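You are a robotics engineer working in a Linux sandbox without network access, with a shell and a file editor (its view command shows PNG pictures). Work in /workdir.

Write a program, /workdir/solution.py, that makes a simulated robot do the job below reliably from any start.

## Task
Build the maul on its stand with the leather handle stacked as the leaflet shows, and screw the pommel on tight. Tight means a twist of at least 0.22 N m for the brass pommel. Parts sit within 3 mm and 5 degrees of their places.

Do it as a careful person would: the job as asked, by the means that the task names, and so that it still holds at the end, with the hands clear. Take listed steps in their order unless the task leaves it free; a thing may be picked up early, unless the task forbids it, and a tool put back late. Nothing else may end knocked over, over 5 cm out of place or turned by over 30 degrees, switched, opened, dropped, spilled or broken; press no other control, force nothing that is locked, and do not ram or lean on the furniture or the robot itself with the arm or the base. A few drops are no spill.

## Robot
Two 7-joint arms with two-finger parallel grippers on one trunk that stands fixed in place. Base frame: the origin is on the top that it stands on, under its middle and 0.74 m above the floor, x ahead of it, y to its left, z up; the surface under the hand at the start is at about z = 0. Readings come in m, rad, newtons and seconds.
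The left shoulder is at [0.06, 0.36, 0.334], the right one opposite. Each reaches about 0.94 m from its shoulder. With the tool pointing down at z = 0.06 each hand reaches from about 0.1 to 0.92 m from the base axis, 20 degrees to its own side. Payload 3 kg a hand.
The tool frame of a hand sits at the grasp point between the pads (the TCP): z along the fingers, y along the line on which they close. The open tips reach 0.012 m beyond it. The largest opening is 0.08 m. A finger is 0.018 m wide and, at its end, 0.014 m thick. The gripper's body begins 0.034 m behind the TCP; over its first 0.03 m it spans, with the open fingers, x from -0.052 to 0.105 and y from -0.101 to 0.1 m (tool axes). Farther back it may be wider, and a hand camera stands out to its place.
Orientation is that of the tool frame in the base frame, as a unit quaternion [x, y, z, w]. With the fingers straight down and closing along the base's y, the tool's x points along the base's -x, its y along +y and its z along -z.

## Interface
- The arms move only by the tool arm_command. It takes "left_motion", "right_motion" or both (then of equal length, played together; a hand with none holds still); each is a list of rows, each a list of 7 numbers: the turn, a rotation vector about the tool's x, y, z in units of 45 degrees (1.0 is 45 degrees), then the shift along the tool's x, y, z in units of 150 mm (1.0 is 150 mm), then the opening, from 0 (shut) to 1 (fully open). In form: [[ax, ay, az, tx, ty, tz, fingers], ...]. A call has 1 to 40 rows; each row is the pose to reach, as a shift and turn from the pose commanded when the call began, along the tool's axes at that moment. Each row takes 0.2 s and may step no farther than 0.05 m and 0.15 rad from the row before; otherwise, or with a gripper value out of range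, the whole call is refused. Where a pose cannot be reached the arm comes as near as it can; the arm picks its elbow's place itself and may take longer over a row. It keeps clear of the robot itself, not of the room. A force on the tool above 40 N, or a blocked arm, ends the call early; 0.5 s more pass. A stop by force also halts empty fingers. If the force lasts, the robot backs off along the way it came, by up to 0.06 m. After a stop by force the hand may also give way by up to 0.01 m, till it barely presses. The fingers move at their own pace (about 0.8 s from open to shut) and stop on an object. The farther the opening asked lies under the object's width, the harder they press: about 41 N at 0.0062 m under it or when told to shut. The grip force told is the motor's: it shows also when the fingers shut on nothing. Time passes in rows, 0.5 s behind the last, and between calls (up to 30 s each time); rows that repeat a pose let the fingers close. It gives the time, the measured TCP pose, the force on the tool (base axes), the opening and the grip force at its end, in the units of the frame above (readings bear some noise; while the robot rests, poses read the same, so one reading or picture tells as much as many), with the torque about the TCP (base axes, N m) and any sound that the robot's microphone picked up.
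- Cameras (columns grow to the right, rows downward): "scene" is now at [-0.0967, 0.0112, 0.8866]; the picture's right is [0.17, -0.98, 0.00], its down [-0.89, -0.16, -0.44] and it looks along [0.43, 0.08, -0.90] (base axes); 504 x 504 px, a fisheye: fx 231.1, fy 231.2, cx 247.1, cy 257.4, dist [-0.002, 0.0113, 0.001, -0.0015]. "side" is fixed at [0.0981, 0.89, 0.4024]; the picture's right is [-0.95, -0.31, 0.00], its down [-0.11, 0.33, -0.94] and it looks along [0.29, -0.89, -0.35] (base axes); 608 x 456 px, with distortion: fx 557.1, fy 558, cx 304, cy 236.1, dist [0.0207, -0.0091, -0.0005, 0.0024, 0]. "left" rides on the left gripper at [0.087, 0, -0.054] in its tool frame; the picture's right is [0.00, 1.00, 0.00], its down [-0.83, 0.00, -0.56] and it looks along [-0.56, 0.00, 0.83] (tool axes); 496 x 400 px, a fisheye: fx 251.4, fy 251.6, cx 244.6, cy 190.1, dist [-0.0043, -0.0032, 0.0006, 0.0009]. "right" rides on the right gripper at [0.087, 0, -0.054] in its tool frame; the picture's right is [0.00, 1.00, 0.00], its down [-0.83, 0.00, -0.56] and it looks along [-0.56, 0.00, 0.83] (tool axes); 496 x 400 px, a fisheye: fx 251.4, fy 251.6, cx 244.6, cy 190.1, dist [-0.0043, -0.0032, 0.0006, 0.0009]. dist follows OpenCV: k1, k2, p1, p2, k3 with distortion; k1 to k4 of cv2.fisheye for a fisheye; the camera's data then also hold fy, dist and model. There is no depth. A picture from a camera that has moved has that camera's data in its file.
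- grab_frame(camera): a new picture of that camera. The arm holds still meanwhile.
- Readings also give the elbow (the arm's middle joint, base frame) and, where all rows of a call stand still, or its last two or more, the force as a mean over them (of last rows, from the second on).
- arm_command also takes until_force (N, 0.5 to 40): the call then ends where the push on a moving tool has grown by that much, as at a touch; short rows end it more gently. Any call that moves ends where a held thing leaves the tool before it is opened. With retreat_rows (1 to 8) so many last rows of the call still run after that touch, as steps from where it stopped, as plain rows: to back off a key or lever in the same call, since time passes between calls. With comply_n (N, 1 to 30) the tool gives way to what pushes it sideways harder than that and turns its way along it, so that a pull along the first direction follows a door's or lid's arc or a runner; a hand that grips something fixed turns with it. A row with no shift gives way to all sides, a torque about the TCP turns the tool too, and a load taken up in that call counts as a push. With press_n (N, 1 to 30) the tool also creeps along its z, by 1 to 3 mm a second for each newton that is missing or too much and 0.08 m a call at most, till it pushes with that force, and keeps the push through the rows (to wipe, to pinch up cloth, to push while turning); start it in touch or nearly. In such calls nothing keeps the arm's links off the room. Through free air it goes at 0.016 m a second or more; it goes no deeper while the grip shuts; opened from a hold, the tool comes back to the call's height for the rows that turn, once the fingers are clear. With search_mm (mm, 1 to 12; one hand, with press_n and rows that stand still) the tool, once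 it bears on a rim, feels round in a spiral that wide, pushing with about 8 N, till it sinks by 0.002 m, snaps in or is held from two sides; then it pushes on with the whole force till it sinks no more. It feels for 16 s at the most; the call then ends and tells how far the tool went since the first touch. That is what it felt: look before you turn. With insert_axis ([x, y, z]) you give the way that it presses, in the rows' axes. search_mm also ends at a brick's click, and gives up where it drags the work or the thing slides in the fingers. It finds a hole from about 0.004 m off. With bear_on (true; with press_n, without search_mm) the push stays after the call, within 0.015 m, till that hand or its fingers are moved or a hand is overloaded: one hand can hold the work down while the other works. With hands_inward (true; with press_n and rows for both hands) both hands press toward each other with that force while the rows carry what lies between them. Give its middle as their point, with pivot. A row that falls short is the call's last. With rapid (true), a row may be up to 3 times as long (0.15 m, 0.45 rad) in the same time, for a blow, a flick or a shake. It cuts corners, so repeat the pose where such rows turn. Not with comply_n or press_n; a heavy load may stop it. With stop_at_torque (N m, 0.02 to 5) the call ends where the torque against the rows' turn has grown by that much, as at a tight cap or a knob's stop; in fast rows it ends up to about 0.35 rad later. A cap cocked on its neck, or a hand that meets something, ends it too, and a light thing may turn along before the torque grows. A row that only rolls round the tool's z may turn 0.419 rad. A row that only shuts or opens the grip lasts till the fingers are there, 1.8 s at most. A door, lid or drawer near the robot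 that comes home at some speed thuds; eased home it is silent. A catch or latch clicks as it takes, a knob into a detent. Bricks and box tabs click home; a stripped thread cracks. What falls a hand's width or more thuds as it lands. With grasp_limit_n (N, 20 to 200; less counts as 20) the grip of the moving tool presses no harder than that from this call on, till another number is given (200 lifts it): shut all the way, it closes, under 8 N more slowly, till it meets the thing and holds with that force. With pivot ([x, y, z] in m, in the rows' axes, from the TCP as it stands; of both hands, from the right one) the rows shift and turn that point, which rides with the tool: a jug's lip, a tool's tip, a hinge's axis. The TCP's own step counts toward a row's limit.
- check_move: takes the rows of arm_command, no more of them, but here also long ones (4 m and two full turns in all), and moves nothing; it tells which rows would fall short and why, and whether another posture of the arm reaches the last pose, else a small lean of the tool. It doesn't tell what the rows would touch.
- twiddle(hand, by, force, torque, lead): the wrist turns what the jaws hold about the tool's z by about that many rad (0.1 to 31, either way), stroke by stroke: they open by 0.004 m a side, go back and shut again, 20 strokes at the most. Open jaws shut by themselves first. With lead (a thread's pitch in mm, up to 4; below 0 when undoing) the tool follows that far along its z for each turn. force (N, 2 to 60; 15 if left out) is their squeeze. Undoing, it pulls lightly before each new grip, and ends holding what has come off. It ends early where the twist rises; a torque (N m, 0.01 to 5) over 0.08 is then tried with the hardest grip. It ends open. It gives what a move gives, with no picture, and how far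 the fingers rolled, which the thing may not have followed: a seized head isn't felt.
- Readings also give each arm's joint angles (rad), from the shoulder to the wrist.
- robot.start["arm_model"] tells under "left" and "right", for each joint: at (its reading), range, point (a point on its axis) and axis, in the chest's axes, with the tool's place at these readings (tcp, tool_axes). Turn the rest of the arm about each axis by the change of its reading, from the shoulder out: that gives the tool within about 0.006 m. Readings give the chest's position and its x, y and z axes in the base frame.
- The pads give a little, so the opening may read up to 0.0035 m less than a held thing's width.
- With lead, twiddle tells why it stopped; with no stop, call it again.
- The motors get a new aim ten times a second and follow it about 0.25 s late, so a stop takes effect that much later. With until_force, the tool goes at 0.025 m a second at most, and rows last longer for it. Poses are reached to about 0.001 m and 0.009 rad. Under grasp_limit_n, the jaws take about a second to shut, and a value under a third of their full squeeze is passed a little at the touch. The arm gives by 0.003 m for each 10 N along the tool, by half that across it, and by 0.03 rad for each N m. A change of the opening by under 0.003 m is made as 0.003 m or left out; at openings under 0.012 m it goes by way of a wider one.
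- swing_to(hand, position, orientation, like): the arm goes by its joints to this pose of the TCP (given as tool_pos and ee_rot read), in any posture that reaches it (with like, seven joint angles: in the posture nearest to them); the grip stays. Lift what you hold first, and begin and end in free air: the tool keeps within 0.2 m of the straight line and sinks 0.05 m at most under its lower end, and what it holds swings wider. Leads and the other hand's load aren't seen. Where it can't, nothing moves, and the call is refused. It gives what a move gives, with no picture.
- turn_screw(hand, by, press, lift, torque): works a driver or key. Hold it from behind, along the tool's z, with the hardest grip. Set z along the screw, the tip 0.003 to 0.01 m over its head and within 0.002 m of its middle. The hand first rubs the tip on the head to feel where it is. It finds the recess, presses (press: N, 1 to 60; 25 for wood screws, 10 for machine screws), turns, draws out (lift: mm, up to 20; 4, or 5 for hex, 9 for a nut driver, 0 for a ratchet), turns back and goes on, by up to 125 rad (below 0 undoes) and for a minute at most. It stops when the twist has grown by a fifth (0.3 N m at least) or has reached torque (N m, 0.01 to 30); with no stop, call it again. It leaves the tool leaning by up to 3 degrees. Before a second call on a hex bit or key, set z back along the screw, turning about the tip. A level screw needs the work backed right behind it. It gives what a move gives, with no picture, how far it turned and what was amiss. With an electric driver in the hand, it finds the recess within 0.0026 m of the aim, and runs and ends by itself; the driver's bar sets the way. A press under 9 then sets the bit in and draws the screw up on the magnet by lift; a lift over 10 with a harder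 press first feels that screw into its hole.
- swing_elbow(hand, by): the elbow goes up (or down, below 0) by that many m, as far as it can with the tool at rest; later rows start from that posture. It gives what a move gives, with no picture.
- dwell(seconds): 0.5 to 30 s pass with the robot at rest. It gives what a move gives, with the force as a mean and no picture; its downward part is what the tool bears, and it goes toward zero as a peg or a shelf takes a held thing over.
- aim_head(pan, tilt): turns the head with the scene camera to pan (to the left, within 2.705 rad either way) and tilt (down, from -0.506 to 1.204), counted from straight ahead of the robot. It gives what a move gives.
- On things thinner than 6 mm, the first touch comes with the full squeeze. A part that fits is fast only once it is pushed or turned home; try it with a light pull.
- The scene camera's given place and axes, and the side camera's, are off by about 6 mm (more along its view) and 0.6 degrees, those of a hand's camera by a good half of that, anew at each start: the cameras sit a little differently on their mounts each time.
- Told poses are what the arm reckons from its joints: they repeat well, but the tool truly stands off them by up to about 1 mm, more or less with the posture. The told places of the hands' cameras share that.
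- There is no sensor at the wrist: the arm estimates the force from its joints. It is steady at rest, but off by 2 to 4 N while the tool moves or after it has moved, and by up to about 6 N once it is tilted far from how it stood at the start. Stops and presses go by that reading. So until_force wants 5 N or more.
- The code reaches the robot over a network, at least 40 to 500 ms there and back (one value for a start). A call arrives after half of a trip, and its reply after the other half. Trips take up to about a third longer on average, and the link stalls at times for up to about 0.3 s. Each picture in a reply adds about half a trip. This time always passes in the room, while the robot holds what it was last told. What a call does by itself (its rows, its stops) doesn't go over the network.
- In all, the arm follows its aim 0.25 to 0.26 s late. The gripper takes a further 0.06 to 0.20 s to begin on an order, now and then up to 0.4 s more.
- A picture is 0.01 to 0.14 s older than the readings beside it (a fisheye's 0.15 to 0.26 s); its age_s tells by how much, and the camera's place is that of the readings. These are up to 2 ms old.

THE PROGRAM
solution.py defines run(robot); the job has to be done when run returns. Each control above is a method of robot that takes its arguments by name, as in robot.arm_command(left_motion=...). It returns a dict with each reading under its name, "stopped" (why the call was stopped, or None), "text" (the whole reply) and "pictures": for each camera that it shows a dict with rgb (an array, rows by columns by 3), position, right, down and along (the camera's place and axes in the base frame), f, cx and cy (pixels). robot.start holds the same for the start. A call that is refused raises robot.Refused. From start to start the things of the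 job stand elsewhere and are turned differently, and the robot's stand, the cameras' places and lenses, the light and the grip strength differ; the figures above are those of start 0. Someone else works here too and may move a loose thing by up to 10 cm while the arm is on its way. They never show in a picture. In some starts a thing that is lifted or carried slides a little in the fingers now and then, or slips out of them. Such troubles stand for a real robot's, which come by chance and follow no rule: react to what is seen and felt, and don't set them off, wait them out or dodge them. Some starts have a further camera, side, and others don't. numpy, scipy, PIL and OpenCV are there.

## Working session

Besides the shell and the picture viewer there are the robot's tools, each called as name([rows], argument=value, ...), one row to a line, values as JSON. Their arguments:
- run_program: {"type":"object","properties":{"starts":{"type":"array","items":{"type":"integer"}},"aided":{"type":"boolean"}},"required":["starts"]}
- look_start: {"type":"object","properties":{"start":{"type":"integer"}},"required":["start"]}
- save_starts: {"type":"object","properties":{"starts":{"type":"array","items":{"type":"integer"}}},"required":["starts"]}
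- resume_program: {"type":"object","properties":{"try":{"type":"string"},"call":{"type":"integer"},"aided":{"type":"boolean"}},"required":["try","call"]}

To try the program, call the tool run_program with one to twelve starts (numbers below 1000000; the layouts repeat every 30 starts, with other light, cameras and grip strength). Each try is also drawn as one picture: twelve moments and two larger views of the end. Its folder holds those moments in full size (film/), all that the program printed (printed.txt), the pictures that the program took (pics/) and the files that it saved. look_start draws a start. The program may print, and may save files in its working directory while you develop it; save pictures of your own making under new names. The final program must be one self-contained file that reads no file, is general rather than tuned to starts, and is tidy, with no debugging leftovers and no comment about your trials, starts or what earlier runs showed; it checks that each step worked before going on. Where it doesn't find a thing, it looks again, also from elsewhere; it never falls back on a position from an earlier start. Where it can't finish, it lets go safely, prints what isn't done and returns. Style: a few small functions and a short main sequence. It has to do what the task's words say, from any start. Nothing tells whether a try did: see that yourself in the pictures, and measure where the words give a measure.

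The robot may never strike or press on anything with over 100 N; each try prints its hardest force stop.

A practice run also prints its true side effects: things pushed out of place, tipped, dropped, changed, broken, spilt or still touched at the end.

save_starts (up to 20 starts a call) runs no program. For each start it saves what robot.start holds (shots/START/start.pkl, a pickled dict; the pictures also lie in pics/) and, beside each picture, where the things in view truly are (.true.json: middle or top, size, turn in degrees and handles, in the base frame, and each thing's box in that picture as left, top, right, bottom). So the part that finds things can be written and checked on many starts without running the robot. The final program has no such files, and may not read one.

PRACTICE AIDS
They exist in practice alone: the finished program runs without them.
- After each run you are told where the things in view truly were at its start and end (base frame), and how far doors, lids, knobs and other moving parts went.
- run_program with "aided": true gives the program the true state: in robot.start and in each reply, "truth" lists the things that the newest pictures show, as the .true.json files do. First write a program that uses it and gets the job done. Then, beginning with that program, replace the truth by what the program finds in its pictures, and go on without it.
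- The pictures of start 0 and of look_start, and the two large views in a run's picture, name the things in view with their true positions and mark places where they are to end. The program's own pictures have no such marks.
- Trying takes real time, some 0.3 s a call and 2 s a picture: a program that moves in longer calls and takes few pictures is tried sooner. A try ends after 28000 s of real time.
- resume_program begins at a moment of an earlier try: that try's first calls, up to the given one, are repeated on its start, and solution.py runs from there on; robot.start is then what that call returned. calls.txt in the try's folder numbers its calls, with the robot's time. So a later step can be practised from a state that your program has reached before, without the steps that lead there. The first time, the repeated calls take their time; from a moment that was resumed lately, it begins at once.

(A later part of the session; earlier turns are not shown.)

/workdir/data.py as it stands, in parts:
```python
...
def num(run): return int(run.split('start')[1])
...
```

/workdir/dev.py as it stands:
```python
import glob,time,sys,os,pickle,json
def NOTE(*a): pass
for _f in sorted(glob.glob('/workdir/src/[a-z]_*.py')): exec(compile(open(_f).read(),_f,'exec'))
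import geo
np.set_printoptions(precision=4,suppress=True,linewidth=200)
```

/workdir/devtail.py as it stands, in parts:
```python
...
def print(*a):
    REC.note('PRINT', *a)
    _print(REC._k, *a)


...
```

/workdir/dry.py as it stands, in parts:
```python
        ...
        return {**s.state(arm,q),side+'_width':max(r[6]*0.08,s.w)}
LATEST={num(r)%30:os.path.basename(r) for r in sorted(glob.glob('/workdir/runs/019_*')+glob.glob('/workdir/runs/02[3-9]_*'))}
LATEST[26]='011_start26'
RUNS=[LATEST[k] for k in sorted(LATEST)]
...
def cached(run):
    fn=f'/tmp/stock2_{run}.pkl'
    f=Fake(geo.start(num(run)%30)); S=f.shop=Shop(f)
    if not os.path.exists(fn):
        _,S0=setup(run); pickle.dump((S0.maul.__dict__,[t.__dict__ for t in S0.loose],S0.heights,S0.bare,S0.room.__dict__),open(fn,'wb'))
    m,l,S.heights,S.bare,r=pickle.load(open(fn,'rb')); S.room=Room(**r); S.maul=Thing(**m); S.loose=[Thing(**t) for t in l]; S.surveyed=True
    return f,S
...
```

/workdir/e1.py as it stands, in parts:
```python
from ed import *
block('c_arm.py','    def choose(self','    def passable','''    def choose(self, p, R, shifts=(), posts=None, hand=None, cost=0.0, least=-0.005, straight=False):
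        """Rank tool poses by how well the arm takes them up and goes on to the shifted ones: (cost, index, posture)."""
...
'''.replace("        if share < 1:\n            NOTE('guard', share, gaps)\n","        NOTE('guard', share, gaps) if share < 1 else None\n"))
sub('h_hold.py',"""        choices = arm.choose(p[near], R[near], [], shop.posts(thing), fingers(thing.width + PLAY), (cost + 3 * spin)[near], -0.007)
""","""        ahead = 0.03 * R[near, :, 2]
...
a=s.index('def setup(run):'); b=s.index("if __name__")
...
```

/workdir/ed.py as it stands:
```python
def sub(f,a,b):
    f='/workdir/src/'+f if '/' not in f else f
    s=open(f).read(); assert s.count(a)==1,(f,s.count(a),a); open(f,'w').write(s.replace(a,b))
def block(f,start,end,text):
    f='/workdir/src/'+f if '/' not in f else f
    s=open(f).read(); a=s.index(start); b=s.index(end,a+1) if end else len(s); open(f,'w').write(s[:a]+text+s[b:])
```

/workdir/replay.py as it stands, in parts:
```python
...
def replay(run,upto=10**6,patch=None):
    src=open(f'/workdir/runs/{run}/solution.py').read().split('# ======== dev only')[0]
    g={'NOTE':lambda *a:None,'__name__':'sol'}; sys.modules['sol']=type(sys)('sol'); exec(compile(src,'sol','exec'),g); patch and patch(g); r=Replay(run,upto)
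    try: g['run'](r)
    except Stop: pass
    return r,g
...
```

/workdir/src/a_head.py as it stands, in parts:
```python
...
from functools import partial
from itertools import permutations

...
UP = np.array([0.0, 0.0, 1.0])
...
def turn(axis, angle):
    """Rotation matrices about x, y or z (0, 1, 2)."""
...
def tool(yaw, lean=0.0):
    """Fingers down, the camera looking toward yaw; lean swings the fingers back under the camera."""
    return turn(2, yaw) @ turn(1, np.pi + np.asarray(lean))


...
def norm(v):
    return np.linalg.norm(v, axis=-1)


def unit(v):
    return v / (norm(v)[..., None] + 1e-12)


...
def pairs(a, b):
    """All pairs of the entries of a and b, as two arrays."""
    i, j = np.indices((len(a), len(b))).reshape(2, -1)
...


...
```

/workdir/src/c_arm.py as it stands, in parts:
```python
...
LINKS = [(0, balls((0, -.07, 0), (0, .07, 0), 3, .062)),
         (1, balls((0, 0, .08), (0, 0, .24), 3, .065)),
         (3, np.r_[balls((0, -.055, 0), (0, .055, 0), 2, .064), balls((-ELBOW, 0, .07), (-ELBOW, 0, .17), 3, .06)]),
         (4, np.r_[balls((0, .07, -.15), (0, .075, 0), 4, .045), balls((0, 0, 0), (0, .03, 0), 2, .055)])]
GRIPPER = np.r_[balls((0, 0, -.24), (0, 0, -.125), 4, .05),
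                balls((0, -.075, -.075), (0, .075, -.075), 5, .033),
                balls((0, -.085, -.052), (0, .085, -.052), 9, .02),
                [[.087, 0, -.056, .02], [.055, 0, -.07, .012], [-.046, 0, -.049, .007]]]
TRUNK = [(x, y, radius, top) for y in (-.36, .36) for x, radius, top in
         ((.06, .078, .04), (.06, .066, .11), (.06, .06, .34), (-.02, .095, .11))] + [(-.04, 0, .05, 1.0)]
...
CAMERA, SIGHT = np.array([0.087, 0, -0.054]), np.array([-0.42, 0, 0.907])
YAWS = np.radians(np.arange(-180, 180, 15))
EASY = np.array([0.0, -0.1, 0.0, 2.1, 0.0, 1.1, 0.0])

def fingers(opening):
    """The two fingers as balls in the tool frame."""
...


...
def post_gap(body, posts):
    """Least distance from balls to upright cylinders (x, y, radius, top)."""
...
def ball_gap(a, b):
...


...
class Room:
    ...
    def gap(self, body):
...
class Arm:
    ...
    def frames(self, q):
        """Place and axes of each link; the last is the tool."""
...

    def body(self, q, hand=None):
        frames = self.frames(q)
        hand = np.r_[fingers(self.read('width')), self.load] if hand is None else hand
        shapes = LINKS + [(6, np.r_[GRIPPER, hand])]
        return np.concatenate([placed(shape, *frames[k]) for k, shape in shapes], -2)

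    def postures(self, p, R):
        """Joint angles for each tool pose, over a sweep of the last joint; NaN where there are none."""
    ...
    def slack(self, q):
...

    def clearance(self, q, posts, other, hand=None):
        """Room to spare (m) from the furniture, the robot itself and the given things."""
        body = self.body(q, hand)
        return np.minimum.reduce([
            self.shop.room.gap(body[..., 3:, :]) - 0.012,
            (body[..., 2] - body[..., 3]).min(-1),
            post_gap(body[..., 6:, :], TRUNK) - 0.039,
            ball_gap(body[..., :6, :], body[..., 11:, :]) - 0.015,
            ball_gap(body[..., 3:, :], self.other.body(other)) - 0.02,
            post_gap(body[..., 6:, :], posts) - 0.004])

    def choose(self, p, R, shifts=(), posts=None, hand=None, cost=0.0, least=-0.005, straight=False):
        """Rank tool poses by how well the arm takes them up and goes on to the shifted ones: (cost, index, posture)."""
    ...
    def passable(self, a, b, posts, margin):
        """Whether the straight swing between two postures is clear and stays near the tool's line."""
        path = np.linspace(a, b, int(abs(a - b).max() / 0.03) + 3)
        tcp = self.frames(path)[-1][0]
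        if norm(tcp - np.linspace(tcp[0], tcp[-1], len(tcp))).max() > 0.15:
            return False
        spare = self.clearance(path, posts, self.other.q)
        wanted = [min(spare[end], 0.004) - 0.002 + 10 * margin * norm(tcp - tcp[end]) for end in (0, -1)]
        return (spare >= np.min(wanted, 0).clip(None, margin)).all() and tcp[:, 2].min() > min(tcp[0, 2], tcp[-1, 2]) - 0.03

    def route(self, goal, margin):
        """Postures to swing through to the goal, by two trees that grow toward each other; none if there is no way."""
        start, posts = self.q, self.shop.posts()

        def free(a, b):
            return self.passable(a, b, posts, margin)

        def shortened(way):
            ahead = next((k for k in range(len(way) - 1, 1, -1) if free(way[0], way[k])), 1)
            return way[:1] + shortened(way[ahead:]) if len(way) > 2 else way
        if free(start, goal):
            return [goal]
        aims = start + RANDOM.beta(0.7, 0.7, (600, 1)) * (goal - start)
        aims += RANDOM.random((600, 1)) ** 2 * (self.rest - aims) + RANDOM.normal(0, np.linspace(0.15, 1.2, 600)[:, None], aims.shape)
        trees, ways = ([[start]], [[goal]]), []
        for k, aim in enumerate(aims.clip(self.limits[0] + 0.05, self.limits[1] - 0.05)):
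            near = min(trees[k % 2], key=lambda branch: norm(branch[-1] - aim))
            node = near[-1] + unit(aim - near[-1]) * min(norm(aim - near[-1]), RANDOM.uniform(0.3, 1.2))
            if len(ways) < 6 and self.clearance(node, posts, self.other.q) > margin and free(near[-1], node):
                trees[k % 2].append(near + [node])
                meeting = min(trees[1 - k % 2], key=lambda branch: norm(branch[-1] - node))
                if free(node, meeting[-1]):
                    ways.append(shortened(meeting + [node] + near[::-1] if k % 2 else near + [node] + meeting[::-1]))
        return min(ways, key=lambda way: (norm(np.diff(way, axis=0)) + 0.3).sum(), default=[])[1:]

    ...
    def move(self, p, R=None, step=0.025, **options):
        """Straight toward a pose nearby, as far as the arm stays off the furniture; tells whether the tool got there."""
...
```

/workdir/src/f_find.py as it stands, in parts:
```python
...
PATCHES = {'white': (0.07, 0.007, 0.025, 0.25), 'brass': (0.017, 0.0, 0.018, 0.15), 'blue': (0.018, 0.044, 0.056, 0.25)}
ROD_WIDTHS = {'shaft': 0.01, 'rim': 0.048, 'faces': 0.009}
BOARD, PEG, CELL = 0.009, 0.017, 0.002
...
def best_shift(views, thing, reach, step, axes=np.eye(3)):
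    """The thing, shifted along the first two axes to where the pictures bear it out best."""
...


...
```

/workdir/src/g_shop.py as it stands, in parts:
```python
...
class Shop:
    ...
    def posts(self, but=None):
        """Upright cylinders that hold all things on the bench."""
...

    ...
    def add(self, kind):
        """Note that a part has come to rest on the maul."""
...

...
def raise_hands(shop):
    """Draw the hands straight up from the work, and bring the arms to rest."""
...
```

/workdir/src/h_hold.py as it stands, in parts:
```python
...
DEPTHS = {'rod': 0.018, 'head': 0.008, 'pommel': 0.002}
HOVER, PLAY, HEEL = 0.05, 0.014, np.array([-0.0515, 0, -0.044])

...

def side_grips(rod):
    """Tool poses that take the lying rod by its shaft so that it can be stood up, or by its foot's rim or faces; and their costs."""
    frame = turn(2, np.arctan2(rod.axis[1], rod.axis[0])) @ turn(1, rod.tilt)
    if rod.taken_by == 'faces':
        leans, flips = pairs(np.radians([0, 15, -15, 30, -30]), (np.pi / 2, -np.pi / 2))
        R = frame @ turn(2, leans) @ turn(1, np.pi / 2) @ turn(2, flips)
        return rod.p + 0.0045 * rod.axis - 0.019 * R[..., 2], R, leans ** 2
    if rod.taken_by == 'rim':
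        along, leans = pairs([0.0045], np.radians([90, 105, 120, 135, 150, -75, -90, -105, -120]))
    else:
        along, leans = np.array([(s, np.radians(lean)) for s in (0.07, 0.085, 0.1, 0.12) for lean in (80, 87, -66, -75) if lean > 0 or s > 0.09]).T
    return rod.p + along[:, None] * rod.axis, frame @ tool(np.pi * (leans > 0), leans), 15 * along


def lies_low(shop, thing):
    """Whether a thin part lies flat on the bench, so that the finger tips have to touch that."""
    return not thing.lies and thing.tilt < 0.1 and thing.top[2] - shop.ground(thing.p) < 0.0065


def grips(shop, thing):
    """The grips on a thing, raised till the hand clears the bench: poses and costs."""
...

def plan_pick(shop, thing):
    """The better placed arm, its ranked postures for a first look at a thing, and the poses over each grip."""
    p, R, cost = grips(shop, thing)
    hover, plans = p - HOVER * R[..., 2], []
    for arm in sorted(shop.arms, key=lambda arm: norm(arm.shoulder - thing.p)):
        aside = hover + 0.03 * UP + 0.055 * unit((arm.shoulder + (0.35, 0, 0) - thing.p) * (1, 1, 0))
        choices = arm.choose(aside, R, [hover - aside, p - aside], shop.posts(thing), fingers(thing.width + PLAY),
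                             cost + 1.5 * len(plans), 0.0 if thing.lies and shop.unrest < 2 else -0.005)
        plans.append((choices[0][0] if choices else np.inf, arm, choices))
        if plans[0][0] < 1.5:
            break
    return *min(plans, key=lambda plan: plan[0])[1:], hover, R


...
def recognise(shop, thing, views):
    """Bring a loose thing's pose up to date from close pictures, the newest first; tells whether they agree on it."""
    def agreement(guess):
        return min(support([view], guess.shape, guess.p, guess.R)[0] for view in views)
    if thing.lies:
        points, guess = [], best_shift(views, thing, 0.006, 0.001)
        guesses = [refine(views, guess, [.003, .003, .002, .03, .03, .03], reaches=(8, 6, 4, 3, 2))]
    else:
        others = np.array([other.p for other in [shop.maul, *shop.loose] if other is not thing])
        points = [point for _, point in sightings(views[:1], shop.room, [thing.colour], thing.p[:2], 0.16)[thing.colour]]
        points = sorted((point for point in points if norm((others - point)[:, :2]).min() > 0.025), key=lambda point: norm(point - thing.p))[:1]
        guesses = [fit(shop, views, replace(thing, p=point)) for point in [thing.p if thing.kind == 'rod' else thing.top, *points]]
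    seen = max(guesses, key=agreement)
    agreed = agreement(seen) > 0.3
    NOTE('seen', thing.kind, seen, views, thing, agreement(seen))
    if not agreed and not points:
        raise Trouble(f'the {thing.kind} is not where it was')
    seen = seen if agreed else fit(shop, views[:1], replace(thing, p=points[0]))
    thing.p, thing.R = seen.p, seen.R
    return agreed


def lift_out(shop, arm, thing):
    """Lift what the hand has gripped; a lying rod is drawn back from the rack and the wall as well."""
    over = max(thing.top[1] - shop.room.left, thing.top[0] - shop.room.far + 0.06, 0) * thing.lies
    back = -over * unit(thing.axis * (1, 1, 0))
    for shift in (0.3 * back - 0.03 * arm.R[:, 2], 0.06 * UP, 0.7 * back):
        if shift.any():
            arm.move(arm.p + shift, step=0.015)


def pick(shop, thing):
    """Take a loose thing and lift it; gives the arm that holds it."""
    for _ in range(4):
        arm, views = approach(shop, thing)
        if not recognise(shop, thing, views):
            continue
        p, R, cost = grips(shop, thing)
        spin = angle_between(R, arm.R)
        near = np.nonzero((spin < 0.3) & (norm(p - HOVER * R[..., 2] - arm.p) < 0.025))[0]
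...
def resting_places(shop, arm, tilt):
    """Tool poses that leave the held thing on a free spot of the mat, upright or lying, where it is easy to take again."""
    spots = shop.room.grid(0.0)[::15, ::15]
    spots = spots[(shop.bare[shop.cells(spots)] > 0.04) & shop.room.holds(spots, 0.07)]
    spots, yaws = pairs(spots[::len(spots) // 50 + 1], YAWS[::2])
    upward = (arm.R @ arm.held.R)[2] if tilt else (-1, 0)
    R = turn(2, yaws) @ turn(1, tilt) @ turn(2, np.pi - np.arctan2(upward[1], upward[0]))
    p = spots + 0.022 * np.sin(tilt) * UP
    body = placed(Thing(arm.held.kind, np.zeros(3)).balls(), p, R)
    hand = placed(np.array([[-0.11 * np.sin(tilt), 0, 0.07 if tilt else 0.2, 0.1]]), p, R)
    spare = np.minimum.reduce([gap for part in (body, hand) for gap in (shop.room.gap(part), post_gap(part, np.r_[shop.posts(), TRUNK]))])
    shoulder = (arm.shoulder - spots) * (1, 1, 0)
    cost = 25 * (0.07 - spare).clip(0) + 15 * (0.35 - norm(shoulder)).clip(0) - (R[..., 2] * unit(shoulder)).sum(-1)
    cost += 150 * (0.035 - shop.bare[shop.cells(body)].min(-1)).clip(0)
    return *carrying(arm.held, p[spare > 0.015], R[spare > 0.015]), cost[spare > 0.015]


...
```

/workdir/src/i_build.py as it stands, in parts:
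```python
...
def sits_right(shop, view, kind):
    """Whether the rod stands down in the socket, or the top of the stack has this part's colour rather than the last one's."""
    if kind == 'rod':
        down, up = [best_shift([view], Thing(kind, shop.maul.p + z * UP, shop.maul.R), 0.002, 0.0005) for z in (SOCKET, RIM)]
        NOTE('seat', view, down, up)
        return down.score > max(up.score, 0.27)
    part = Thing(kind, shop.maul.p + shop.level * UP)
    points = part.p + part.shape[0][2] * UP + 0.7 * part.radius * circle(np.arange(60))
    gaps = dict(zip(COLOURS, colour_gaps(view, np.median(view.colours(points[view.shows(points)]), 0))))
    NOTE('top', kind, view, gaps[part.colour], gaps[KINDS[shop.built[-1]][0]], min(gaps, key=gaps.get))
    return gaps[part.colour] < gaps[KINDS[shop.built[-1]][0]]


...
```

View /workdir/v/m.png

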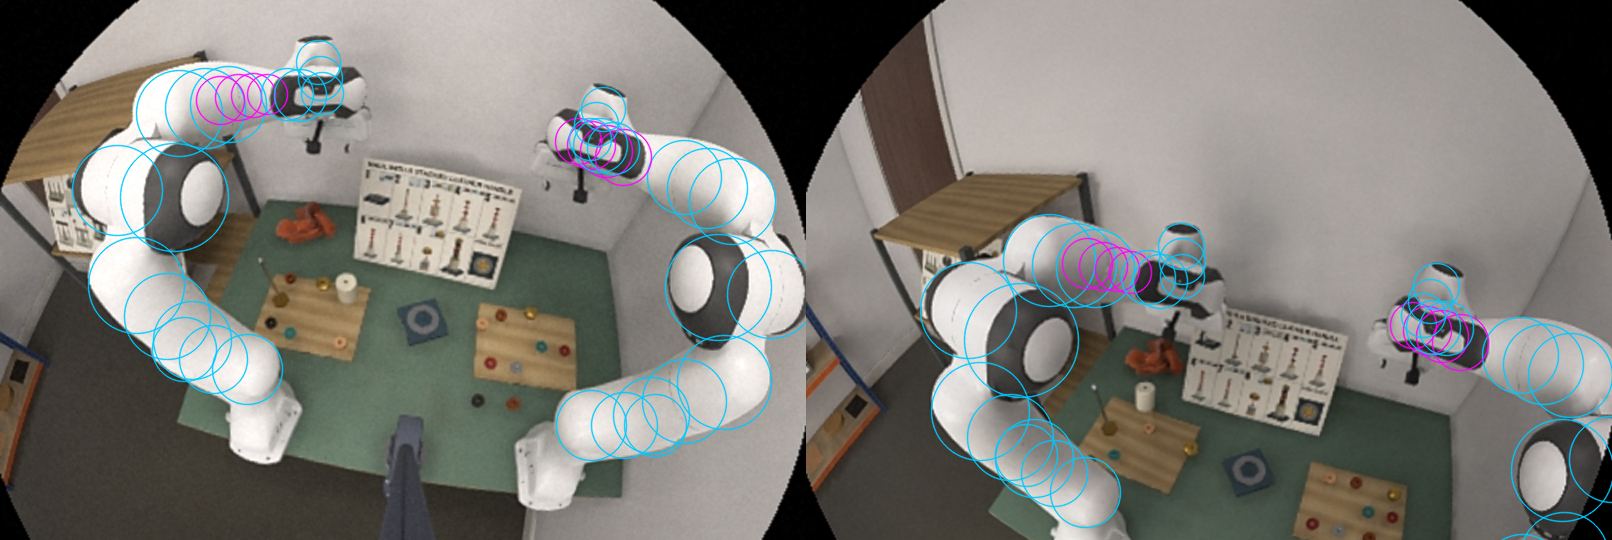

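```bash
cd /workdir
python - <<'E'
from ed import *
sub('c_arm.py',"        shapes = LINKS + [(6, np.r_[GRIPPER, hand])]\n","        shapes = [(k, shape * (1, self.sign[0], 1, 1)) for k, shape in LINKS] + [(6, np.r_[GRIPPER, hand])]\n")
sub('c_arm.py','''    def body(self, q, hand=None):
''','''    def body(self, q, hand=None):
        """The arm and its load as balls; the left arm is the mirror image of the right one."""
''')
sub('c_arm.py','''    def clearance(self, q, posts, other, hand=None):''','''    def lowest(self, q):
        return (self.body(q) @ (0, 0, 1, -1)).min(-1)

    def clearance(self, q, posts, other, hand=None):''')
sub('c_arm.py','''        """Whether the straight swing between two postures is clear and stays near the tool's line."""
        path = np.linspace(a, b, int(abs(a - b).max() / 0.03) + 3)
        tcp = self.frames(path)[-1][0]
        if norm(tcp - np.linspace(tcp[0], tcp[-1], len(tcp))).max() > 0.15:
            return False
''','''        """Whether the straight swing between two postures is clear, stays near the tool's line and does not dip."""
        path = np.linspace(a, b, int(abs(a - b).max() / 0.03) + 3)
        tcp, low = self.frames(path)[-1][0], self.lowest(path)
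        if norm(tcp - np.linspace(tcp[0], tcp[-1], len(tcp))).max() > 0.15 or low.min() < min(low[0], low[-1], HEADROOM) - 0.008:
            return False
''')
sub('c_arm.py',"if len(ways) < 6 and self.clearance(node, posts, self.other.q) > margin and free(near[-1], node):",
 "if len(ways) < 6 and self.lowest(node) > HEADROOM and self.clearance(node, posts, self.other.q) > margin and free(near[-1], node):")
sub('c_arm.py',"YAWS = np.radians(np.arange(-180, 180, 15))\n","YAWS, HEADROOM = np.radians(np.arange(-180, 180, 15)), 0.06\n")
sub('h_hold.py','''    upward = (arm.R @ arm.held.R)[2] if tilt else (-1, 0)
    R = turn(2, yaws) @ turn(1, tilt) @ turn(2, np.pi - np.arctan2(upward[1], upward[0]))
''','''    R = turn(2, yaws) @ turn(1, tilt)
''')
sub('h_hold.py','''        points, guess = [], best_shift(views, thing, 0.006, 0.001)
''','''        points, guess = [], best_shift(views, thing, 0.006, 0.001)
''')
block('h_hold.py','def lift_out(shop, arm, thing):','def pick(shop, thing):','')
sub('h_hold.py','def plan_pick(shop, thing):','''def way_out(shop, thing, R):
    """Shifts from the grip by which a thing is lifted; a lying rod is drawn back from the rack and the wall as well."""
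    over = max(thing.top[1] - shop.room.left, thing.top[0] - shop.room.far + 0.06, 0) * thing.lies
    back = -over * unit(thing.axis * (1, 1, 0))
    steps = [0.3 * back - 0.03 * R[..., 2], 0.06 * UP] + [0.7 * back] * int(over > 0)
    return list(accumulate(steps))


def plan_pick(shop, thing):''')
sub('h_hold.py','''        choices = arm.choose(aside, R, [hover - aside, p - aside], shop.posts(thing), fingers(thing.width + PLAY),
                             cost + 1.5 * len(plans), 0.0 if thing.lies and shop.unrest < 2 else -0.005)
''','''        stops = [hover, p] + [p + shift for shift in way_out(shop, thing, R) if thing.lies]
        choices = arm.choose(aside, R, stops - aside, shop.posts(thing), fingers(thing.width + PLAY),
                             cost + 1.5 * len(plans), 0.0 if thing.lies and shop.unrest < 2 else -0.005)
''')
sub('h_hold.py','''    lift_out(shop, arm, thing)
''','''    for shift in way_out(shop, thing, R):
        arm.move(p + shift, step=0.015)
''')
sub('a_head.py','from itertools import permutations','from itertools import accumulate, permutations')
sub('i_build.py','return down.score > max(up.score, 0.27)','return down.score > max(up.score - 0.05, 0.27)')
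E
grep -n "def block" -A8 ed.py; grep -n "def pick" -B4 -A3 src/h_hold.py; (python dry.py 16 3 6 8 &  python dry.py 17 24 10 23 26; wait) 2>&1 | tail -30
```

```text
4:def block(f,start,end,text):
5-    f='/workdir/src/'+f if '/' not in f else f
6-    s=open(f).read(); a=s.index(start); b=s.index(end,a+1) if end else len(s); open(f,'w').write(s[:a]+text+s[b:])
112-    thing.p, thing.R = seen.p, seen.R
113-    return agreed
114-
115-
116:def pick(shop, thing):
117-    """Take a loose thing and lift it; gives the arm that holds it."""
118-    for _ in range(4):
119-        arm, views = approach(shop, thing)
3 rodL87 rodL29 blaR48 turL48 natL48 tanR48 wasR47 swings 50 9s
6 rodL75 rodL14 blaL47 turL47 tanR47 natL62 blaR48 swings 57 9s
8 rodL120 rodR80 rodR14 blaL61 turL47 tanR47 blaR54 swings 66 29s
Traceback (most recent call last):
  File "/workdir/dry.py", line 36, in <module>
    t0=time.time(); f,S=cached(run); print(num(run)%30,end=' '); raise_hands(S); out=[]
                        ~~~~~~^^^^^
  File "/workdir/dry.py", line 28, in cached
    _,S0=setup(run); pickle.dump((S0.maul.__dict__,[t.__dict__ for t in S0.loose],S0.heights,S0.bare,S0.room.__dict__),open(fn,'wb'))
         ~~~~~^^^^^
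  File "/workdir/dry.py", line 21, in setup
    mounts=dict(zip(('left','right'),[a[2] for a in pickle.load(open(st[1],'rb'))['arms']])) if st else {s:M[run,s] for s in('left','right')}
                                                                                                           ~^^^^^^^
KeyError: ('028_start46', 'left')
10 rodL87 rodL14 blaL69 turL47 tanR48 swings 54 9s
17 FAIL rod: the left arm cannot get there approach turL48 tanR48 natL47 swings 57 23s
23 rodL87 rodL29 tanL29 tanL47 tanR47 turL47 blaR47 wasR47 swings 59 9s
24 rodL149 rodR80 rodL14 blaR61 turL47 swings 57 26s
26 rodL80 rodR29 heaL47 blaL47 turL47 tanR47 blaR48 swings 50 9s
```

```bash
cd /workdir && sed -i "s#glob.glob('/workdir/runs/02\[3-9\]_\*')#glob.glob('/workdir/runs/02[3-6]_*')#" dry.py && python - <<'E'
from ed import *
block('h_hold.py','def way_out(shop, thing, R):','def plan_pick(','''def way_out(shop, thing, R):
    """Two shifts from the grip by which a thing is lifted; a lying rod is first drawn back from the rack and the wall."""
    over = max(thing.top[1] - shop.room.left - 0.07, thing.top[0] - shop.room.far + 0.06, 0) * thing.lies
    back = -over * thing.axis - 0.03 * R[..., 2]
    return back, back + 0.06 * UP


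''')
sub('a_head.py','from itertools import accumulate, permutations','from itertools import permutations')
block('h_hold.py','def side_grips(rod):','def lies_low(','''def side_grips(rod):
    """Tool poses that take the lying rod, and their costs; only one that is taken by the shaft can be stood up at once."""
    frame = turn(2, np.arctan2(rod.axis[1], rod.axis[0])) @ turn(1, rod.tilt)
    if rod.taken_by == 'faces':
        leans, flips = pairs(np.radians([0, 15, -15, 30, -30]), (np.pi / 2, -np.pi / 2))
        R = frame @ turn(2, leans) @ turn(1, np.pi / 2) @ turn(2, flips)
        return rod.p + 0.0045 * rod.axis - 0.019 * R[..., 2], R, leans ** 2
    along, leans = pairs(*SIDE_GRIPS[rod.taken_by])
    leans = np.radians(leans)
    cost = 15 * along + 5.0 * (rod.taken_by == 'shaft') * (leans < 0) * (along < 0.09)
    return rod.p + along[:, None] * rod.axis, frame @ tool(np.pi * (leans > 0), leans), cost


''')
sub('h_hold.py',"HOVER, PLAY, HEEL =","""# Places along a lying rod, and angles between it and the fingers, with the camera toward its tip (above 0) or its foot.
SIDE_GRIPS = {'shaft': ((0.07, 0.085, 0.1, 0.12), (80, 87, -66, -75)), 'neck': ((0.035, 0.05, 0.065), (75, 90, 105, -75, -90, -105)),
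              'rim': ((0.0045,), (90, 105, 120, 135, 150, -75, -90, -105, -120, -135))}
HOVER, PLAY, HEEL =""")
sub('f_find.py',"ROD_WIDTHS = {'shaft': 0.01, 'rim': 0.048, 'faces': 0.009}","ROD_WIDTHS = {'shaft': 0.01, 'neck': 0.01, 'rim': 0.048, 'faces': 0.009}")
E
cat > rodfam.py <<'E'
from dry import *
for run in RUNS:
    n=num(run)%30
    if str(n) not in sys.argv[1:]: continue
    f,S=cached(run); raise_hands(S); rod=[t for t in S.loose if t.kind=='rod'][0]
    print(n,rod.p,rod.axis.round(2),'left %.3f far %.3f'%(S.room.left,S.room.far))
    for rod.taken_by in ROD_WIDTHS:
        arm,ch,hover,R=plan_pick(S,rod); seen=set(); o=[]
        for c,k,q in ch:
            if k in seen: continue
            seen.add(k); o.append('%.1f al%.3f l%d%s'%(c,(hover[k]+HOVER*R[k,:,2]-rod.p)@rod.axis,np.degrees(np.arccos(-R[k,:,2]@rod.axis)),'+' if R[k,:,0]@rod.axis>0 else '-'))
        print('   ',rod.taken_by,arm.side,o[:4],ch[0][2].round(1) if ch else '')
E
python rodfam.py 16 17 24 8 3 6 10 23 26
```

```text
3 [0.477  0.2648 0.0224] [ 0.99 -0.05 -0.09] left 0.562 far 0.740
    shaft left ['2.9 al0.070 l86+', '3.0 al0.070 l80+', '3.2 al0.085 l86+', '3.2 al0.085 l80+'] [-0.   0.3  0.2  2.4 -0.1  0.6 -3. ]
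    neck left ['1.5 al0.035 l75-', '1.5 al0.035 l90-', '1.8 al0.050 l75-', '1.8 al0.050 l90-'] [ 0.2  0.3 -0.1  2.3  0.1  0.9  0. ]
    rim left ['0.8 al0.005 l75-', '0.9 al0.005 l90-', '1.6 al0.005 l89+', '1.8 al0.005 l105-'] [ 0.3  0.2 -0.2  2.4  0.1  0.8  0. ]
    faces left ['0.4 al0.005 l90-', '0.5 al0.005 l90-', '0.6 al0.005 l90-', '0.6 al0.005 l90-'] [ 0.7  0.1 -0.5  2.6 -0.4  0.6 -1.1]
6 [0.4753 0.485  0.0209] [ 0.98 -0.19 -0.07] left 0.658 far 0.740
    shaft left ['3.2 al0.100 l75-', '3.2 al0.070 l80+', '3.2 al0.070 l86+', '3.5 al0.085 l86+'] [ 0.   0.4 -0.1  2.1 -0.1  0.9 -0.2]
    neck left ['1.5 al0.035 l75-', '1.6 al0.035 l90-', '1.8 al0.035 l105-', '1.8 al0.050 l75-'] [-0.   0.3 -0.1  2.3 -0.1  0.8 -0.2]
    rim left ['0.9 al0.005 l75-', '1.0 al0.005 l90-', '1.9 al0.005 l105-', '2.1 al0.005 l90+'] [-0.   0.2 -0.1  2.4 -0.1  0.8 -0.2]
    faces left ['0.3 al0.005 l90-', '0.3 al0.005 l90-', '0.5 al0.005 l90-', '0.6 al0.005 l90-'] [ 0.1  0.  -0.3  2.7 -0.   0.5  1.2]
8 [0.4777 0.3786 0.0237] [ 1.   -0.04 -0.09] left 0.658 far 0.740
    shaft left [] 
    neck left [] 
    rim left ['4.0 al0.004 l119+'] [ 1.7  0.4 -1.4  2.8  2.2  0.3  1.3]
    faces left ['0.5 al0.004 l90-', '1.0 al0.004 l90-', '1.2 al0.004 l90-', '1.7 al0.004 l90-'] [-0.3  0.1  0.1  2.6  0.7  0.8  0.7]
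10 [0.4752 0.4496 0.0235] [ 0.99 -0.11 -0.1 ] left 0.662 far 0.736
    shaft left ['3.0 al0.070 l86+', '3.2 al0.070 l80+', '3.5 al0.085 l86+'] [-0.5  0.3  0.4  2.4 -0.2  0.6 -3.2]
    neck left ['1.4 al0.035 l75-', '1.5 al0.035 l90-', '1.7 al0.050 l75-', '1.8 al0.050 l90-'] [-0.1  0.3 -0.   2.3 -0.1  0.9 -0.1]
    rim left ['0.8 al0.004 l75-', '0.9 al0.004 l90-', '1.7 al0.004 l105-', '1.8 al0.004 l89+'] [-0.1  0.2  0.   2.5 -0.1  0.8 -0.1]
    faces left ['0.3 al0.004 l90-', '0.6 al0.004 l90-', '0.7 al0.004 l90-', '0.7 al0.004 l90-'] [-0.3  0.1  0.1  2.6  0.3  0.7  1. ]
16 [0.3155 0.6157 0.0253] [ 0.    0.97 -0.26] left 0.658 far 0.740
    shaft left [] 
    neck left [] 
    rim left ['3.4 al0.005 l135-'] [ 0.7  0.5 -0.7  2.6  2.2 -0.3 -0.6]
    faces left [] 
17 [0.2737 0.572  0.0255] [-0.03  0.98 -0.19] left 0.662 far 0.688
    shaft left [] 
    neck left ['4.4 al0.050 l105-'] [ 1.2  0.9 -1.5  2.9  1.4  0.8  0. ]
    rim left [] 
    faces left [] 
23 [0.4833 0.3505 0.0235] [ 0.98  0.19 -0.09] left 0.562 far 0.740
    shaft left ['2.9 al0.070 l86+', '2.9 al0.070 l80+', '3.2 al0.085 l86+', '3.2 al0.085 l80+'] [-0.4  0.2  0.3  2.5 -0.1  0.6 -2.9]
    neck left ['1.4 al0.035 l75-', '1.7 al0.035 l90-', '1.7 al0.050 l75-', '1.7 al0.050 l90-'] [-0.2  0.2  0.1  2.4  0.   0.8  0.1]
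    rim left ['1.3 al0.005 l75-', '1.4 al0.005 l90-', '2.4 al0.005 l89+', '2.9 al0.005 l105-'] [-0.2  0.2  0.1  2.5  0.   0.8  0.1]
    faces left ['0.3 al0.005 l90-', '0.7 al0.005 l90-', '1.3 al0.005 l90-', '1.6 al0.005 l90-'] [ 0.2  0.  -0.1  2.7 -0.4  0.6 -1. ]
24 [0.3563 0.5307 0.0215] [ 0.02  0.98 -0.21] left 0.610 far 0.744
    shaft left [] 
    neck left ['3.7 al0.035 l105-', '4.3 al0.035 l104+'] [ 1.3  0.8 -1.4  2.8  1.3  0.8  0.2]
    rim left ['2.6 al0.004 l105-', '2.8 al0.004 l104+', '3.6 al0.004 l150+', '4.4 al0.004 l119+'] [-0.3 -0.1 -0.1  2.9 -0.2  0.3  1.3]
    faces left [] 
26 [0.4658 0.5029 0.0222] [ 1.    0.06 -0.08] left 0.662 far 0.740
    shaft left ['3.0 al0.070 l80+', '3.0 al0.070 l86+', '3.3 al0.085 l86+', '3.4 al0.085 l80+'] [-0.4  0.3  0.2  2.3 -0.2  0.8 -3.2]
    neck left ['1.4 al0.035 l75-', '1.5 al0.035 l90-', '1.7 al0.035 l105-', '1.7 al0.050 l75-'] [-0.1  0.3 -0.1  2.3 -0.   0.9 -0.1]
    rim left ['0.8 al0.005 l75-', '0.9 al0.005 l90-', '1.7 al0.005 l105-', '1.9 al0.005 l89+'] [-0.1  0.2 -0.1  2.4 -0.   0.8 -0.1]
    faces left ['0.3 al0.005 l90-', '0.4 al0.005 l90-', '0.4 al0.005 l90-', '0.5 al0.005 l90-'] [-0.3  0.1 -0.   2.6  0.4  0.6  1. ]
```

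```bash
cd /workdir && python - <<'E'
from ed import *
block('h_hold.py','def side_grips(rod):','def lies_low(','''def side_grips(rod):
    """Tool poses that take the lying rod, and their costs; only one that is taken by the shaft can be stood up at once."""
    frame = turn(2, np.arctan2(rod.axis[1], rod.axis[0])) @ turn(1, rod.tilt)
    if rod.taken_by == 'faces':
        rolls, flips = pairs(np.radians([0, 15, -15, 30, -30]), (np.pi / 2, -np.pi / 2))
        R = frame @ turn(2, rolls) @ turn(1, np.pi / 2) @ turn(2, flips)
        return rod.p + 0.0045 * rod.axis - 0.019 * R[..., 2], R, 5 + rolls ** 2
    along, leans, rolls = np.array(list(product(*SIDE_GRIPS[rod.taken_by]))).T
    cost = 15 * along + 0.04 * abs(rolls) + 4 * ((rod.taken_by != 'shaft') | (leans < 0) & (along < 0.09))
    R = frame @ turn(2, np.radians(rolls)) @ tool(np.pi * (leans > 0), np.radians(leans))
    return rod.p + along[:, None] * rod.axis, R, cost


''')
block('h_hold.py',"# Places along a lying rod","HOVER, PLAY, HEEL =","""# Places along a lying rod; angles between it and the fingers, with the camera toward its tip (above 0) or its foot; rolls about it.
SIDE_GRIPS = {'shaft': ((0.07, 0.085, 0.1, 0.12), (80, 87, -66, -75), (0,)),
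              'neck': ((0.035, 0.045, 0.055), (90, 98, 106, -90, -98, -106), (0, 13, -13)),
              'rim': ((0.0045,), (*range(90, 155, 8), *range(-90, -145, -8)), (0,))}
""")
sub('a_head.py','from itertools import permutations','from itertools import permutations, product')
E
python rodfam.py 16 17 24 8
```

```text
8 [0.4777 0.3786 0.0237] [ 1.   -0.04 -0.09] left 0.658 far 0.740
    shaft left [] 
    neck left [] 
    rim left [] 
    faces left ['5.5 al0.004 l90-', '6.0 al0.004 l90-', '6.2 al0.004 l90-', '6.7 al0.004 l90-'] [-0.3  0.1  0.1  2.6  0.7  0.8  0.7]
16 [0.3155 0.6157 0.0253] [ 0.    0.97 -0.26] left 0.658 far 0.740
    shaft left [] 
    neck left [] 
    rim left ['7.4 al0.005 l130-', '8.8 al0.005 l114-'] [ 0.5  0.3 -0.6  2.6  2.2 -0.3 -0.7]
    faces left [] 
17 [0.2737 0.572  0.0255] [-0.03  0.98 -0.19] left 0.662 far 0.688
    shaft left [] 
    neck left ['7.7 al0.035 l106-', '8.0 al0.035 l106+', '8.3 al0.044 l106-', '8.5 al0.055 l106-'] [-0.4 -0.1 -0.3  2.9 -0.5  0.5  1.3]
    rim left ['9.0 al0.004 l98-', '12.8 al0.004 l114-'] [-1.8 -0.7  1.5  2.9  1.3  0.8  0.1]
    faces left [] 
24 [0.3563 0.5307 0.0215] [ 0.02  0.98 -0.21] left 0.610 far 0.744
    shaft left [] 
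    neck left ['7.4 al0.035 l106+', '7.7 al0.035 l106-', '8.2 al0.034 l106-', '8.3 al0.044 l106-'] [-0.5 -0.  -0.   2.9 -0.2  0.2 -1.8]
    rim left ['6.4 al0.004 l98-', '6.6 al0.004 l145+', '6.7 al0.004 l114+', '6.7 al0.004 l98+'] [-0.3 -0.1 -0.1  2.9  0.2  0.3  1. ]
    faces left [] 
```

```bash
cd /workdir && cat > rodwhy.py <<'E'
from dry import *
def terms(a,q,posts,hand):
    body=a.body(q,hand)
    return np.stack([a.shop.room.gap(body[..., 3:, :]) - 0.012,(body[..., 2] - body[..., 3]).min(-1),post_gap(body[..., 6:, :], TRUNK) - 0.039,ball_gap(body[..., :6, :], body[..., 11:, :]) - 0.015,post_gap(body[..., 6:, :], posts) - 0.004,a.slack(q)],-1)
for run in RUNS:
    n=num(run)%30
    if str(n)!=sys.argv[1]: continue
    f,S=cached(run); raise_hands(S); rod=[t for t in S.loose if t.kind=='rod'][0]; a=S.left
    for rod.taken_by in sys.argv[2:]:
        p,R,c=grips(S,rod); hover=p-HOVER*R[...,2]; aside=hover + 0.03 * UP + 0.055 * unit((a.shoulder + (0.35, 0, 0) - rod.p) * (1, 1, 0)); wo=way_out(S,rod,R)
        for k in range(len(p)):
            if abs(R[k,2,1])>0.1: continue
            o=[]
            for P in (aside[k],hover[k],p[k],p[k]+wo[0][k],p[k]+wo[1][k]):
                q=a.postures(P,R[k]); q=q[~np.isnan(q).any(-1)]
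                if len(q)==0: o.append('none'.ljust(22)); continue
                t=terms(a,q,S.posts(rod),fingers(rod.width+PLAY)); m=t[:,:5].min(-1); j=m.argmax()
                o.append(('%d/%d %s%.3f'%((m>0).sum(),len(q),'room floor trunk self posts'.split()[t[j,:5].argmin()],m[j])).ljust(22))
            print(rod.taken_by,'al%.3f l%3d%s'%((p[k]-rod.p)@rod.axis,np.degrees(np.arccos(-R[k,:,2]@rod.axis)),'+' if R[k,:,0]@rod.axis>0 else '-'),*o)
E
python rodwhy.py 16 rim; python rodwhy.py 17 rim neck | grep -v al0.045
```

```text
rim al0.005 l 89+ 0/32 room-0.029        0/24 room-0.062        0/22 room-0.062        29/29 room0.004        25/25 room0.004       
rim al0.005 l 98+ 0/29 room-0.001        0/26 room-0.041        0/23 room-0.035        36/36 room0.013        26/26 room0.013       
rim al0.005 l106+ 28/28 room0.006        0/28 room-0.021        0/26 room-0.021        18/31 room0.024        13/17 room0.024       
rim al0.005 l114+ 32/36 room0.017        0/29 room-0.021        0/45 room-0.021        20/28 room0.037        4/7 room0.037         
rim al0.005 l122+ 21/29 room0.031        0/53 room-0.021        0/45 room-0.021        19/31 posts0.047       2/6 trunk0.020        
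rim al0.005 l130+ 17/31 room0.045        0/66 room-0.007        0/42 room-0.021        28/42 posts0.045       2/2 self0.040         
rim al0.005 l137+ 22/38 room0.063        59/59 room0.010        0/39 room-0.015        28/54 posts0.042       8/8 self0.083         
rim al0.005 l145+ 26/42 posts0.059       49/51 room0.029        0/33 room-0.003        26/44 posts0.040       10/10 trunk0.077      
rim al0.005 l154+ 22/38 posts0.054       53/63 floor0.044       31/37 room0.011        20/34 posts0.037       4/4 posts0.070        
rim al0.005 l 90- 0/29 room-0.029        0/27 room-0.062        0/27 room-0.062        34/34 room0.010        28/28 room0.010       
rim al0.005 l 98- 27/29 room0.011        0/26 room-0.041        0/22 room-0.035        30/30 room0.047        24/24 room0.047       
rim al0.005 l106- 32/32 room0.049        0/29 room-0.003        0/25 room-0.004        22/30 posts0.050       13/17 self0.057       
rim al0.005 l114- 32/34 room0.064        33/35 room0.009        39/45 room0.002        21/27 posts0.049       4/7 self0.040         
rim al0.005 l122- 25/31 posts0.073       47/51 room0.024        35/39 room0.010        20/22 posts0.047       4/4 room0.057         
rim al0.005 l130- 22/26 posts0.066       54/54 room0.038        32/35 floor0.011       28/32 posts0.045       5/5 posts0.082        
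rim al0.005 l138- 24/24 posts0.056       46/46 floor0.045       34/34 floor0.003       32/42 posts0.040       8/8 posts0.070        
rim al0.004 l 90+ 24/26 room0.033        0/29 room-0.015        0/25 room-0.013        18/28 room0.016        10/15 room0.016       
rim al0.004 l 98+ 10/16 room0.043        0/36 room-0.011        0/33 room-0.009        10/20 room0.026        2/3 room0.026         
rim al0.004 l106+ 6/10 self0.037         10/22 room0.000        0/54 room-0.003        13/17 posts0.033       none                  
rim al0.004 l114+ 4/4 self0.040          20/28 room0.015        39/39 room0.005        20/34 posts0.031       2/2 self0.023         
rim al0.004 l122+ 7/7 posts0.063         18/34 room0.032        28/28 floor0.012       14/24 posts0.028       4/4 self0.014         
rim al0.004 l130+ 12/12 posts0.060       16/28 self0.046        16/16 floor0.011       14/24 posts0.026       9/13 trunk0.054       
rim al0.004 l137+ 12/12 posts0.048       13/27 posts0.042       11/15 floor0.011       15/31 posts0.023       8/12 self0.042        
rim al0.004 l145+ 10/12 posts0.032       19/35 posts0.035       12/24 floor0.011       22/44 posts0.021       10/12 trunk0.040      
rim al0.004 l154+ 2/8 posts0.017         22/44 posts0.022       20/44 floor0.011       16/24 posts0.010       6/6 trunk0.035        
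rim al0.004 l 90- 24/26 room0.034        0/29 room-0.012        0/29 room-0.003        19/31 room0.034        10/15 room0.034       
rim al0.004 l 98- 11/17 self0.053        26/36 room0.028        26/34 floor0.012       10/19 posts0.035       4/6 self0.038         
rim al0.004 l106- 4/10 self0.036         10/22 room0.051        43/47 floor0.012       19/23 posts0.033       none                  
rim al0.004 l114- 6/6 posts0.058         18/26 posts0.059       33/33 floor0.012       23/25 posts0.031       6/6 self0.056         
rim al0.004 l122- 11/11 posts0.045       22/26 posts0.047       23/23 posts0.009       18/26 posts0.028       7/9 trunk0.062        
rim al0.004 l130- 11/11 posts0.034       17/23 posts0.029       0/15 posts-0.000       12/24 posts0.022       11/13 trunk0.054      
rim al0.004 l138- 12/12 posts0.028       12/26 posts0.011       0/15 floor-0.003       12/28 posts0.008       8/12 self0.045        
neck al0.035 l 90+ 26/28 room0.004        0/31 room-0.042        0/30 room-0.033        0/28 room-0.009        0/25 room-0.009       
neck al0.035 l 98+ 23/27 room0.022        0/26 room-0.015        0/31 room-0.015        0/31 room-0.001        0/13 room-0.001       
neck al0.035 l106+ 10/14 room0.032        0/37 room-0.015        0/49 room-0.015        12/21 room0.010        2/7 room0.010         
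neck al0.035 l 90- 29/31 room0.004        0/27 room-0.042        0/31 room-0.033        28/28 room0.004        23/23 room0.004       
neck al0.035 l 98- 22/26 room0.044        0/27 room-0.002        20/30 room0.000        22/35 room0.041        9/14 room0.041        
neck al0.035 l106- 12/16 self0.053        29/35 room0.022        43/50 floor0.007       22/30 floor0.045       6/7 self0.038         
neck al0.055 l 90+ 0/29 room-0.016        0/25 room-0.062        0/24 room-0.053        0/27 room-0.016        0/25 room-0.016       
neck al0.055 l 98+ 27/27 room0.015        0/29 room-0.022        0/31 room-0.019        0/32 room-0.014        0/28 room-0.014       
neck al0.055 l106+ 25/31 room0.020        0/32 room-0.015        0/45 room-0.016        0/32 room-0.007        0/9 room-0.007        
neck al0.055 l 90- 0/30 room-0.016        0/26 room-0.062        0/24 room-0.053        0/31 room-0.016        0/25 room-0.016       
neck al0.055 l 98- 27/27 room0.024        0/31 room-0.022        0/29 room-0.019        29/32 room0.022        20/24 room0.022       
neck al0.055 l106- 25/33 room0.054        29/35 room0.006        30/45 room0.003        25/29 floor0.041       7/10 room0.042        
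```

```bash
cd /workdir && python - <<'E'
from ed import *
block('h_hold.py','def way_out(shop, thing, R):','def plan_pick(','''def way_out(shop, thing, R):
    """Two shifts from the grip by which a thing is lifted; a rod that lies into the rack is drawn back, then taken away from the shoulder."""
    over = max(thing.top[1] - shop.room.left - 0.07, 0)
    back = -over * thing.axis - 0.03 * R[..., 2]
    return back, back + (0.06 * (over > 0), 0, 0.06)


''')
E
python rodfam.py 16 17 24 8; python rodwhy.py 8 rim
```

```text
8 [0.4777 0.3786 0.0237] [ 1.   -0.04 -0.09] left 0.658 far 0.740
    shaft left [] 
    neck left [] 
    rim left [] 
    faces left ['5.5 al0.004 l90-', '6.0 al0.004 l90-', '6.2 al0.004 l90-', '6.7 al0.004 l90-'] [-0.3  0.1  0.1  2.6  0.7  0.8  0.7]
16 [0.3155 0.6157 0.0253] [ 0.    0.97 -0.26] left 0.658 far 0.740
    shaft left [] 
    neck left [] 
    rim left ['7.7 al0.005 l130-'] [ 0.5  0.3 -0.6  2.6  2.2 -0.3 -0.7]
    faces left [] 
17 [0.2737 0.572  0.0255] [-0.03  0.98 -0.19] left 0.662 far 0.688
    shaft left [] 
    neck left ['7.5 al0.035 l106-', '7.7 al0.035 l106+', '7.8 al0.055 l106-', '8.3 al0.044 l106-'] [-0.4 -0.1 -0.3  2.9 -0.5  0.5  1.3]
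    rim left ['8.6 al0.004 l98-', '13.0 al0.004 l114-'] [-1.8 -0.7  1.5  2.9  1.3  0.8  0.1]
    faces left [] 
24 [0.3563 0.5307 0.0215] [ 0.02  0.98 -0.21] left 0.610 far 0.744
    shaft left [] 
    neck left ['7.2 al0.035 l106+', '7.3 al0.035 l106-', '7.9 al0.044 l106-', '8.1 al0.034 l106-'] [-0.5 -0.  -0.   2.9 -0.2  0.2 -1.8]
    rim left ['6.1 al0.004 l145+', '6.1 al0.004 l98-', '6.4 al0.004 l114+', '6.5 al0.004 l98+'] [-0.4  0.1  0.4  2.8 -1.4  0.8 -0.4]
    faces left [] 
rim al0.004 l 89+ 20/22 room0.035        0/18 room-0.007        0/15 room-0.023        0/16 room-0.014        18/20 room0.011       
rim al0.004 l 98+ 22/22 room0.040        16/20 room0.009        0/16 room-0.014        0/18 room-0.001        19/19 room0.025       
rim al0.004 l106+ 36/36 room0.049        24/28 room0.022        0/36 room-0.008        28/32 room0.010        22/24 room0.036       
rim al0.004 l114+ 32/46 posts0.060       46/54 room0.032        0/40 room-0.002        44/52 room0.019        44/48 room0.038       
rim al0.004 l122+ 4/12 self0.009         none                   none                   none                   41/45 room0.040       
rim al0.004 l130+ none                   none                   none                   none                   none                  
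rim al0.004 l137+ none                   none                   none                   none                   none                  
rim al0.004 l145+ none                   none                   none                   none                   none                  
rim al0.004 l 90- 28/34 room0.052        0/28 room-0.007        0/27 room-0.023        0/29 room-0.014        27/29 room0.011       
rim al0.004 l 98- 30/34 room0.058        27/27 room0.009        0/23 room-0.014        0/28 room-0.001        29/29 room0.025       
rim al0.004 l106- 43/47 room0.064        30/34 room0.022        0/43 room-0.008        36/40 room0.010        30/32 room0.036       
rim al0.004 l114- 41/57 posts0.060       56/64 room0.032        0/50 room-0.002        51/61 room0.019        48/54 room0.038       
rim al0.004 l122- 4/12 self0.011         none                   none                   none                   51/57 room0.040       
rim al0.004 l130- none                   none                   none                   none                   none                  
rim al0.004 l138- none                   none                   none                   none                   none                  
```

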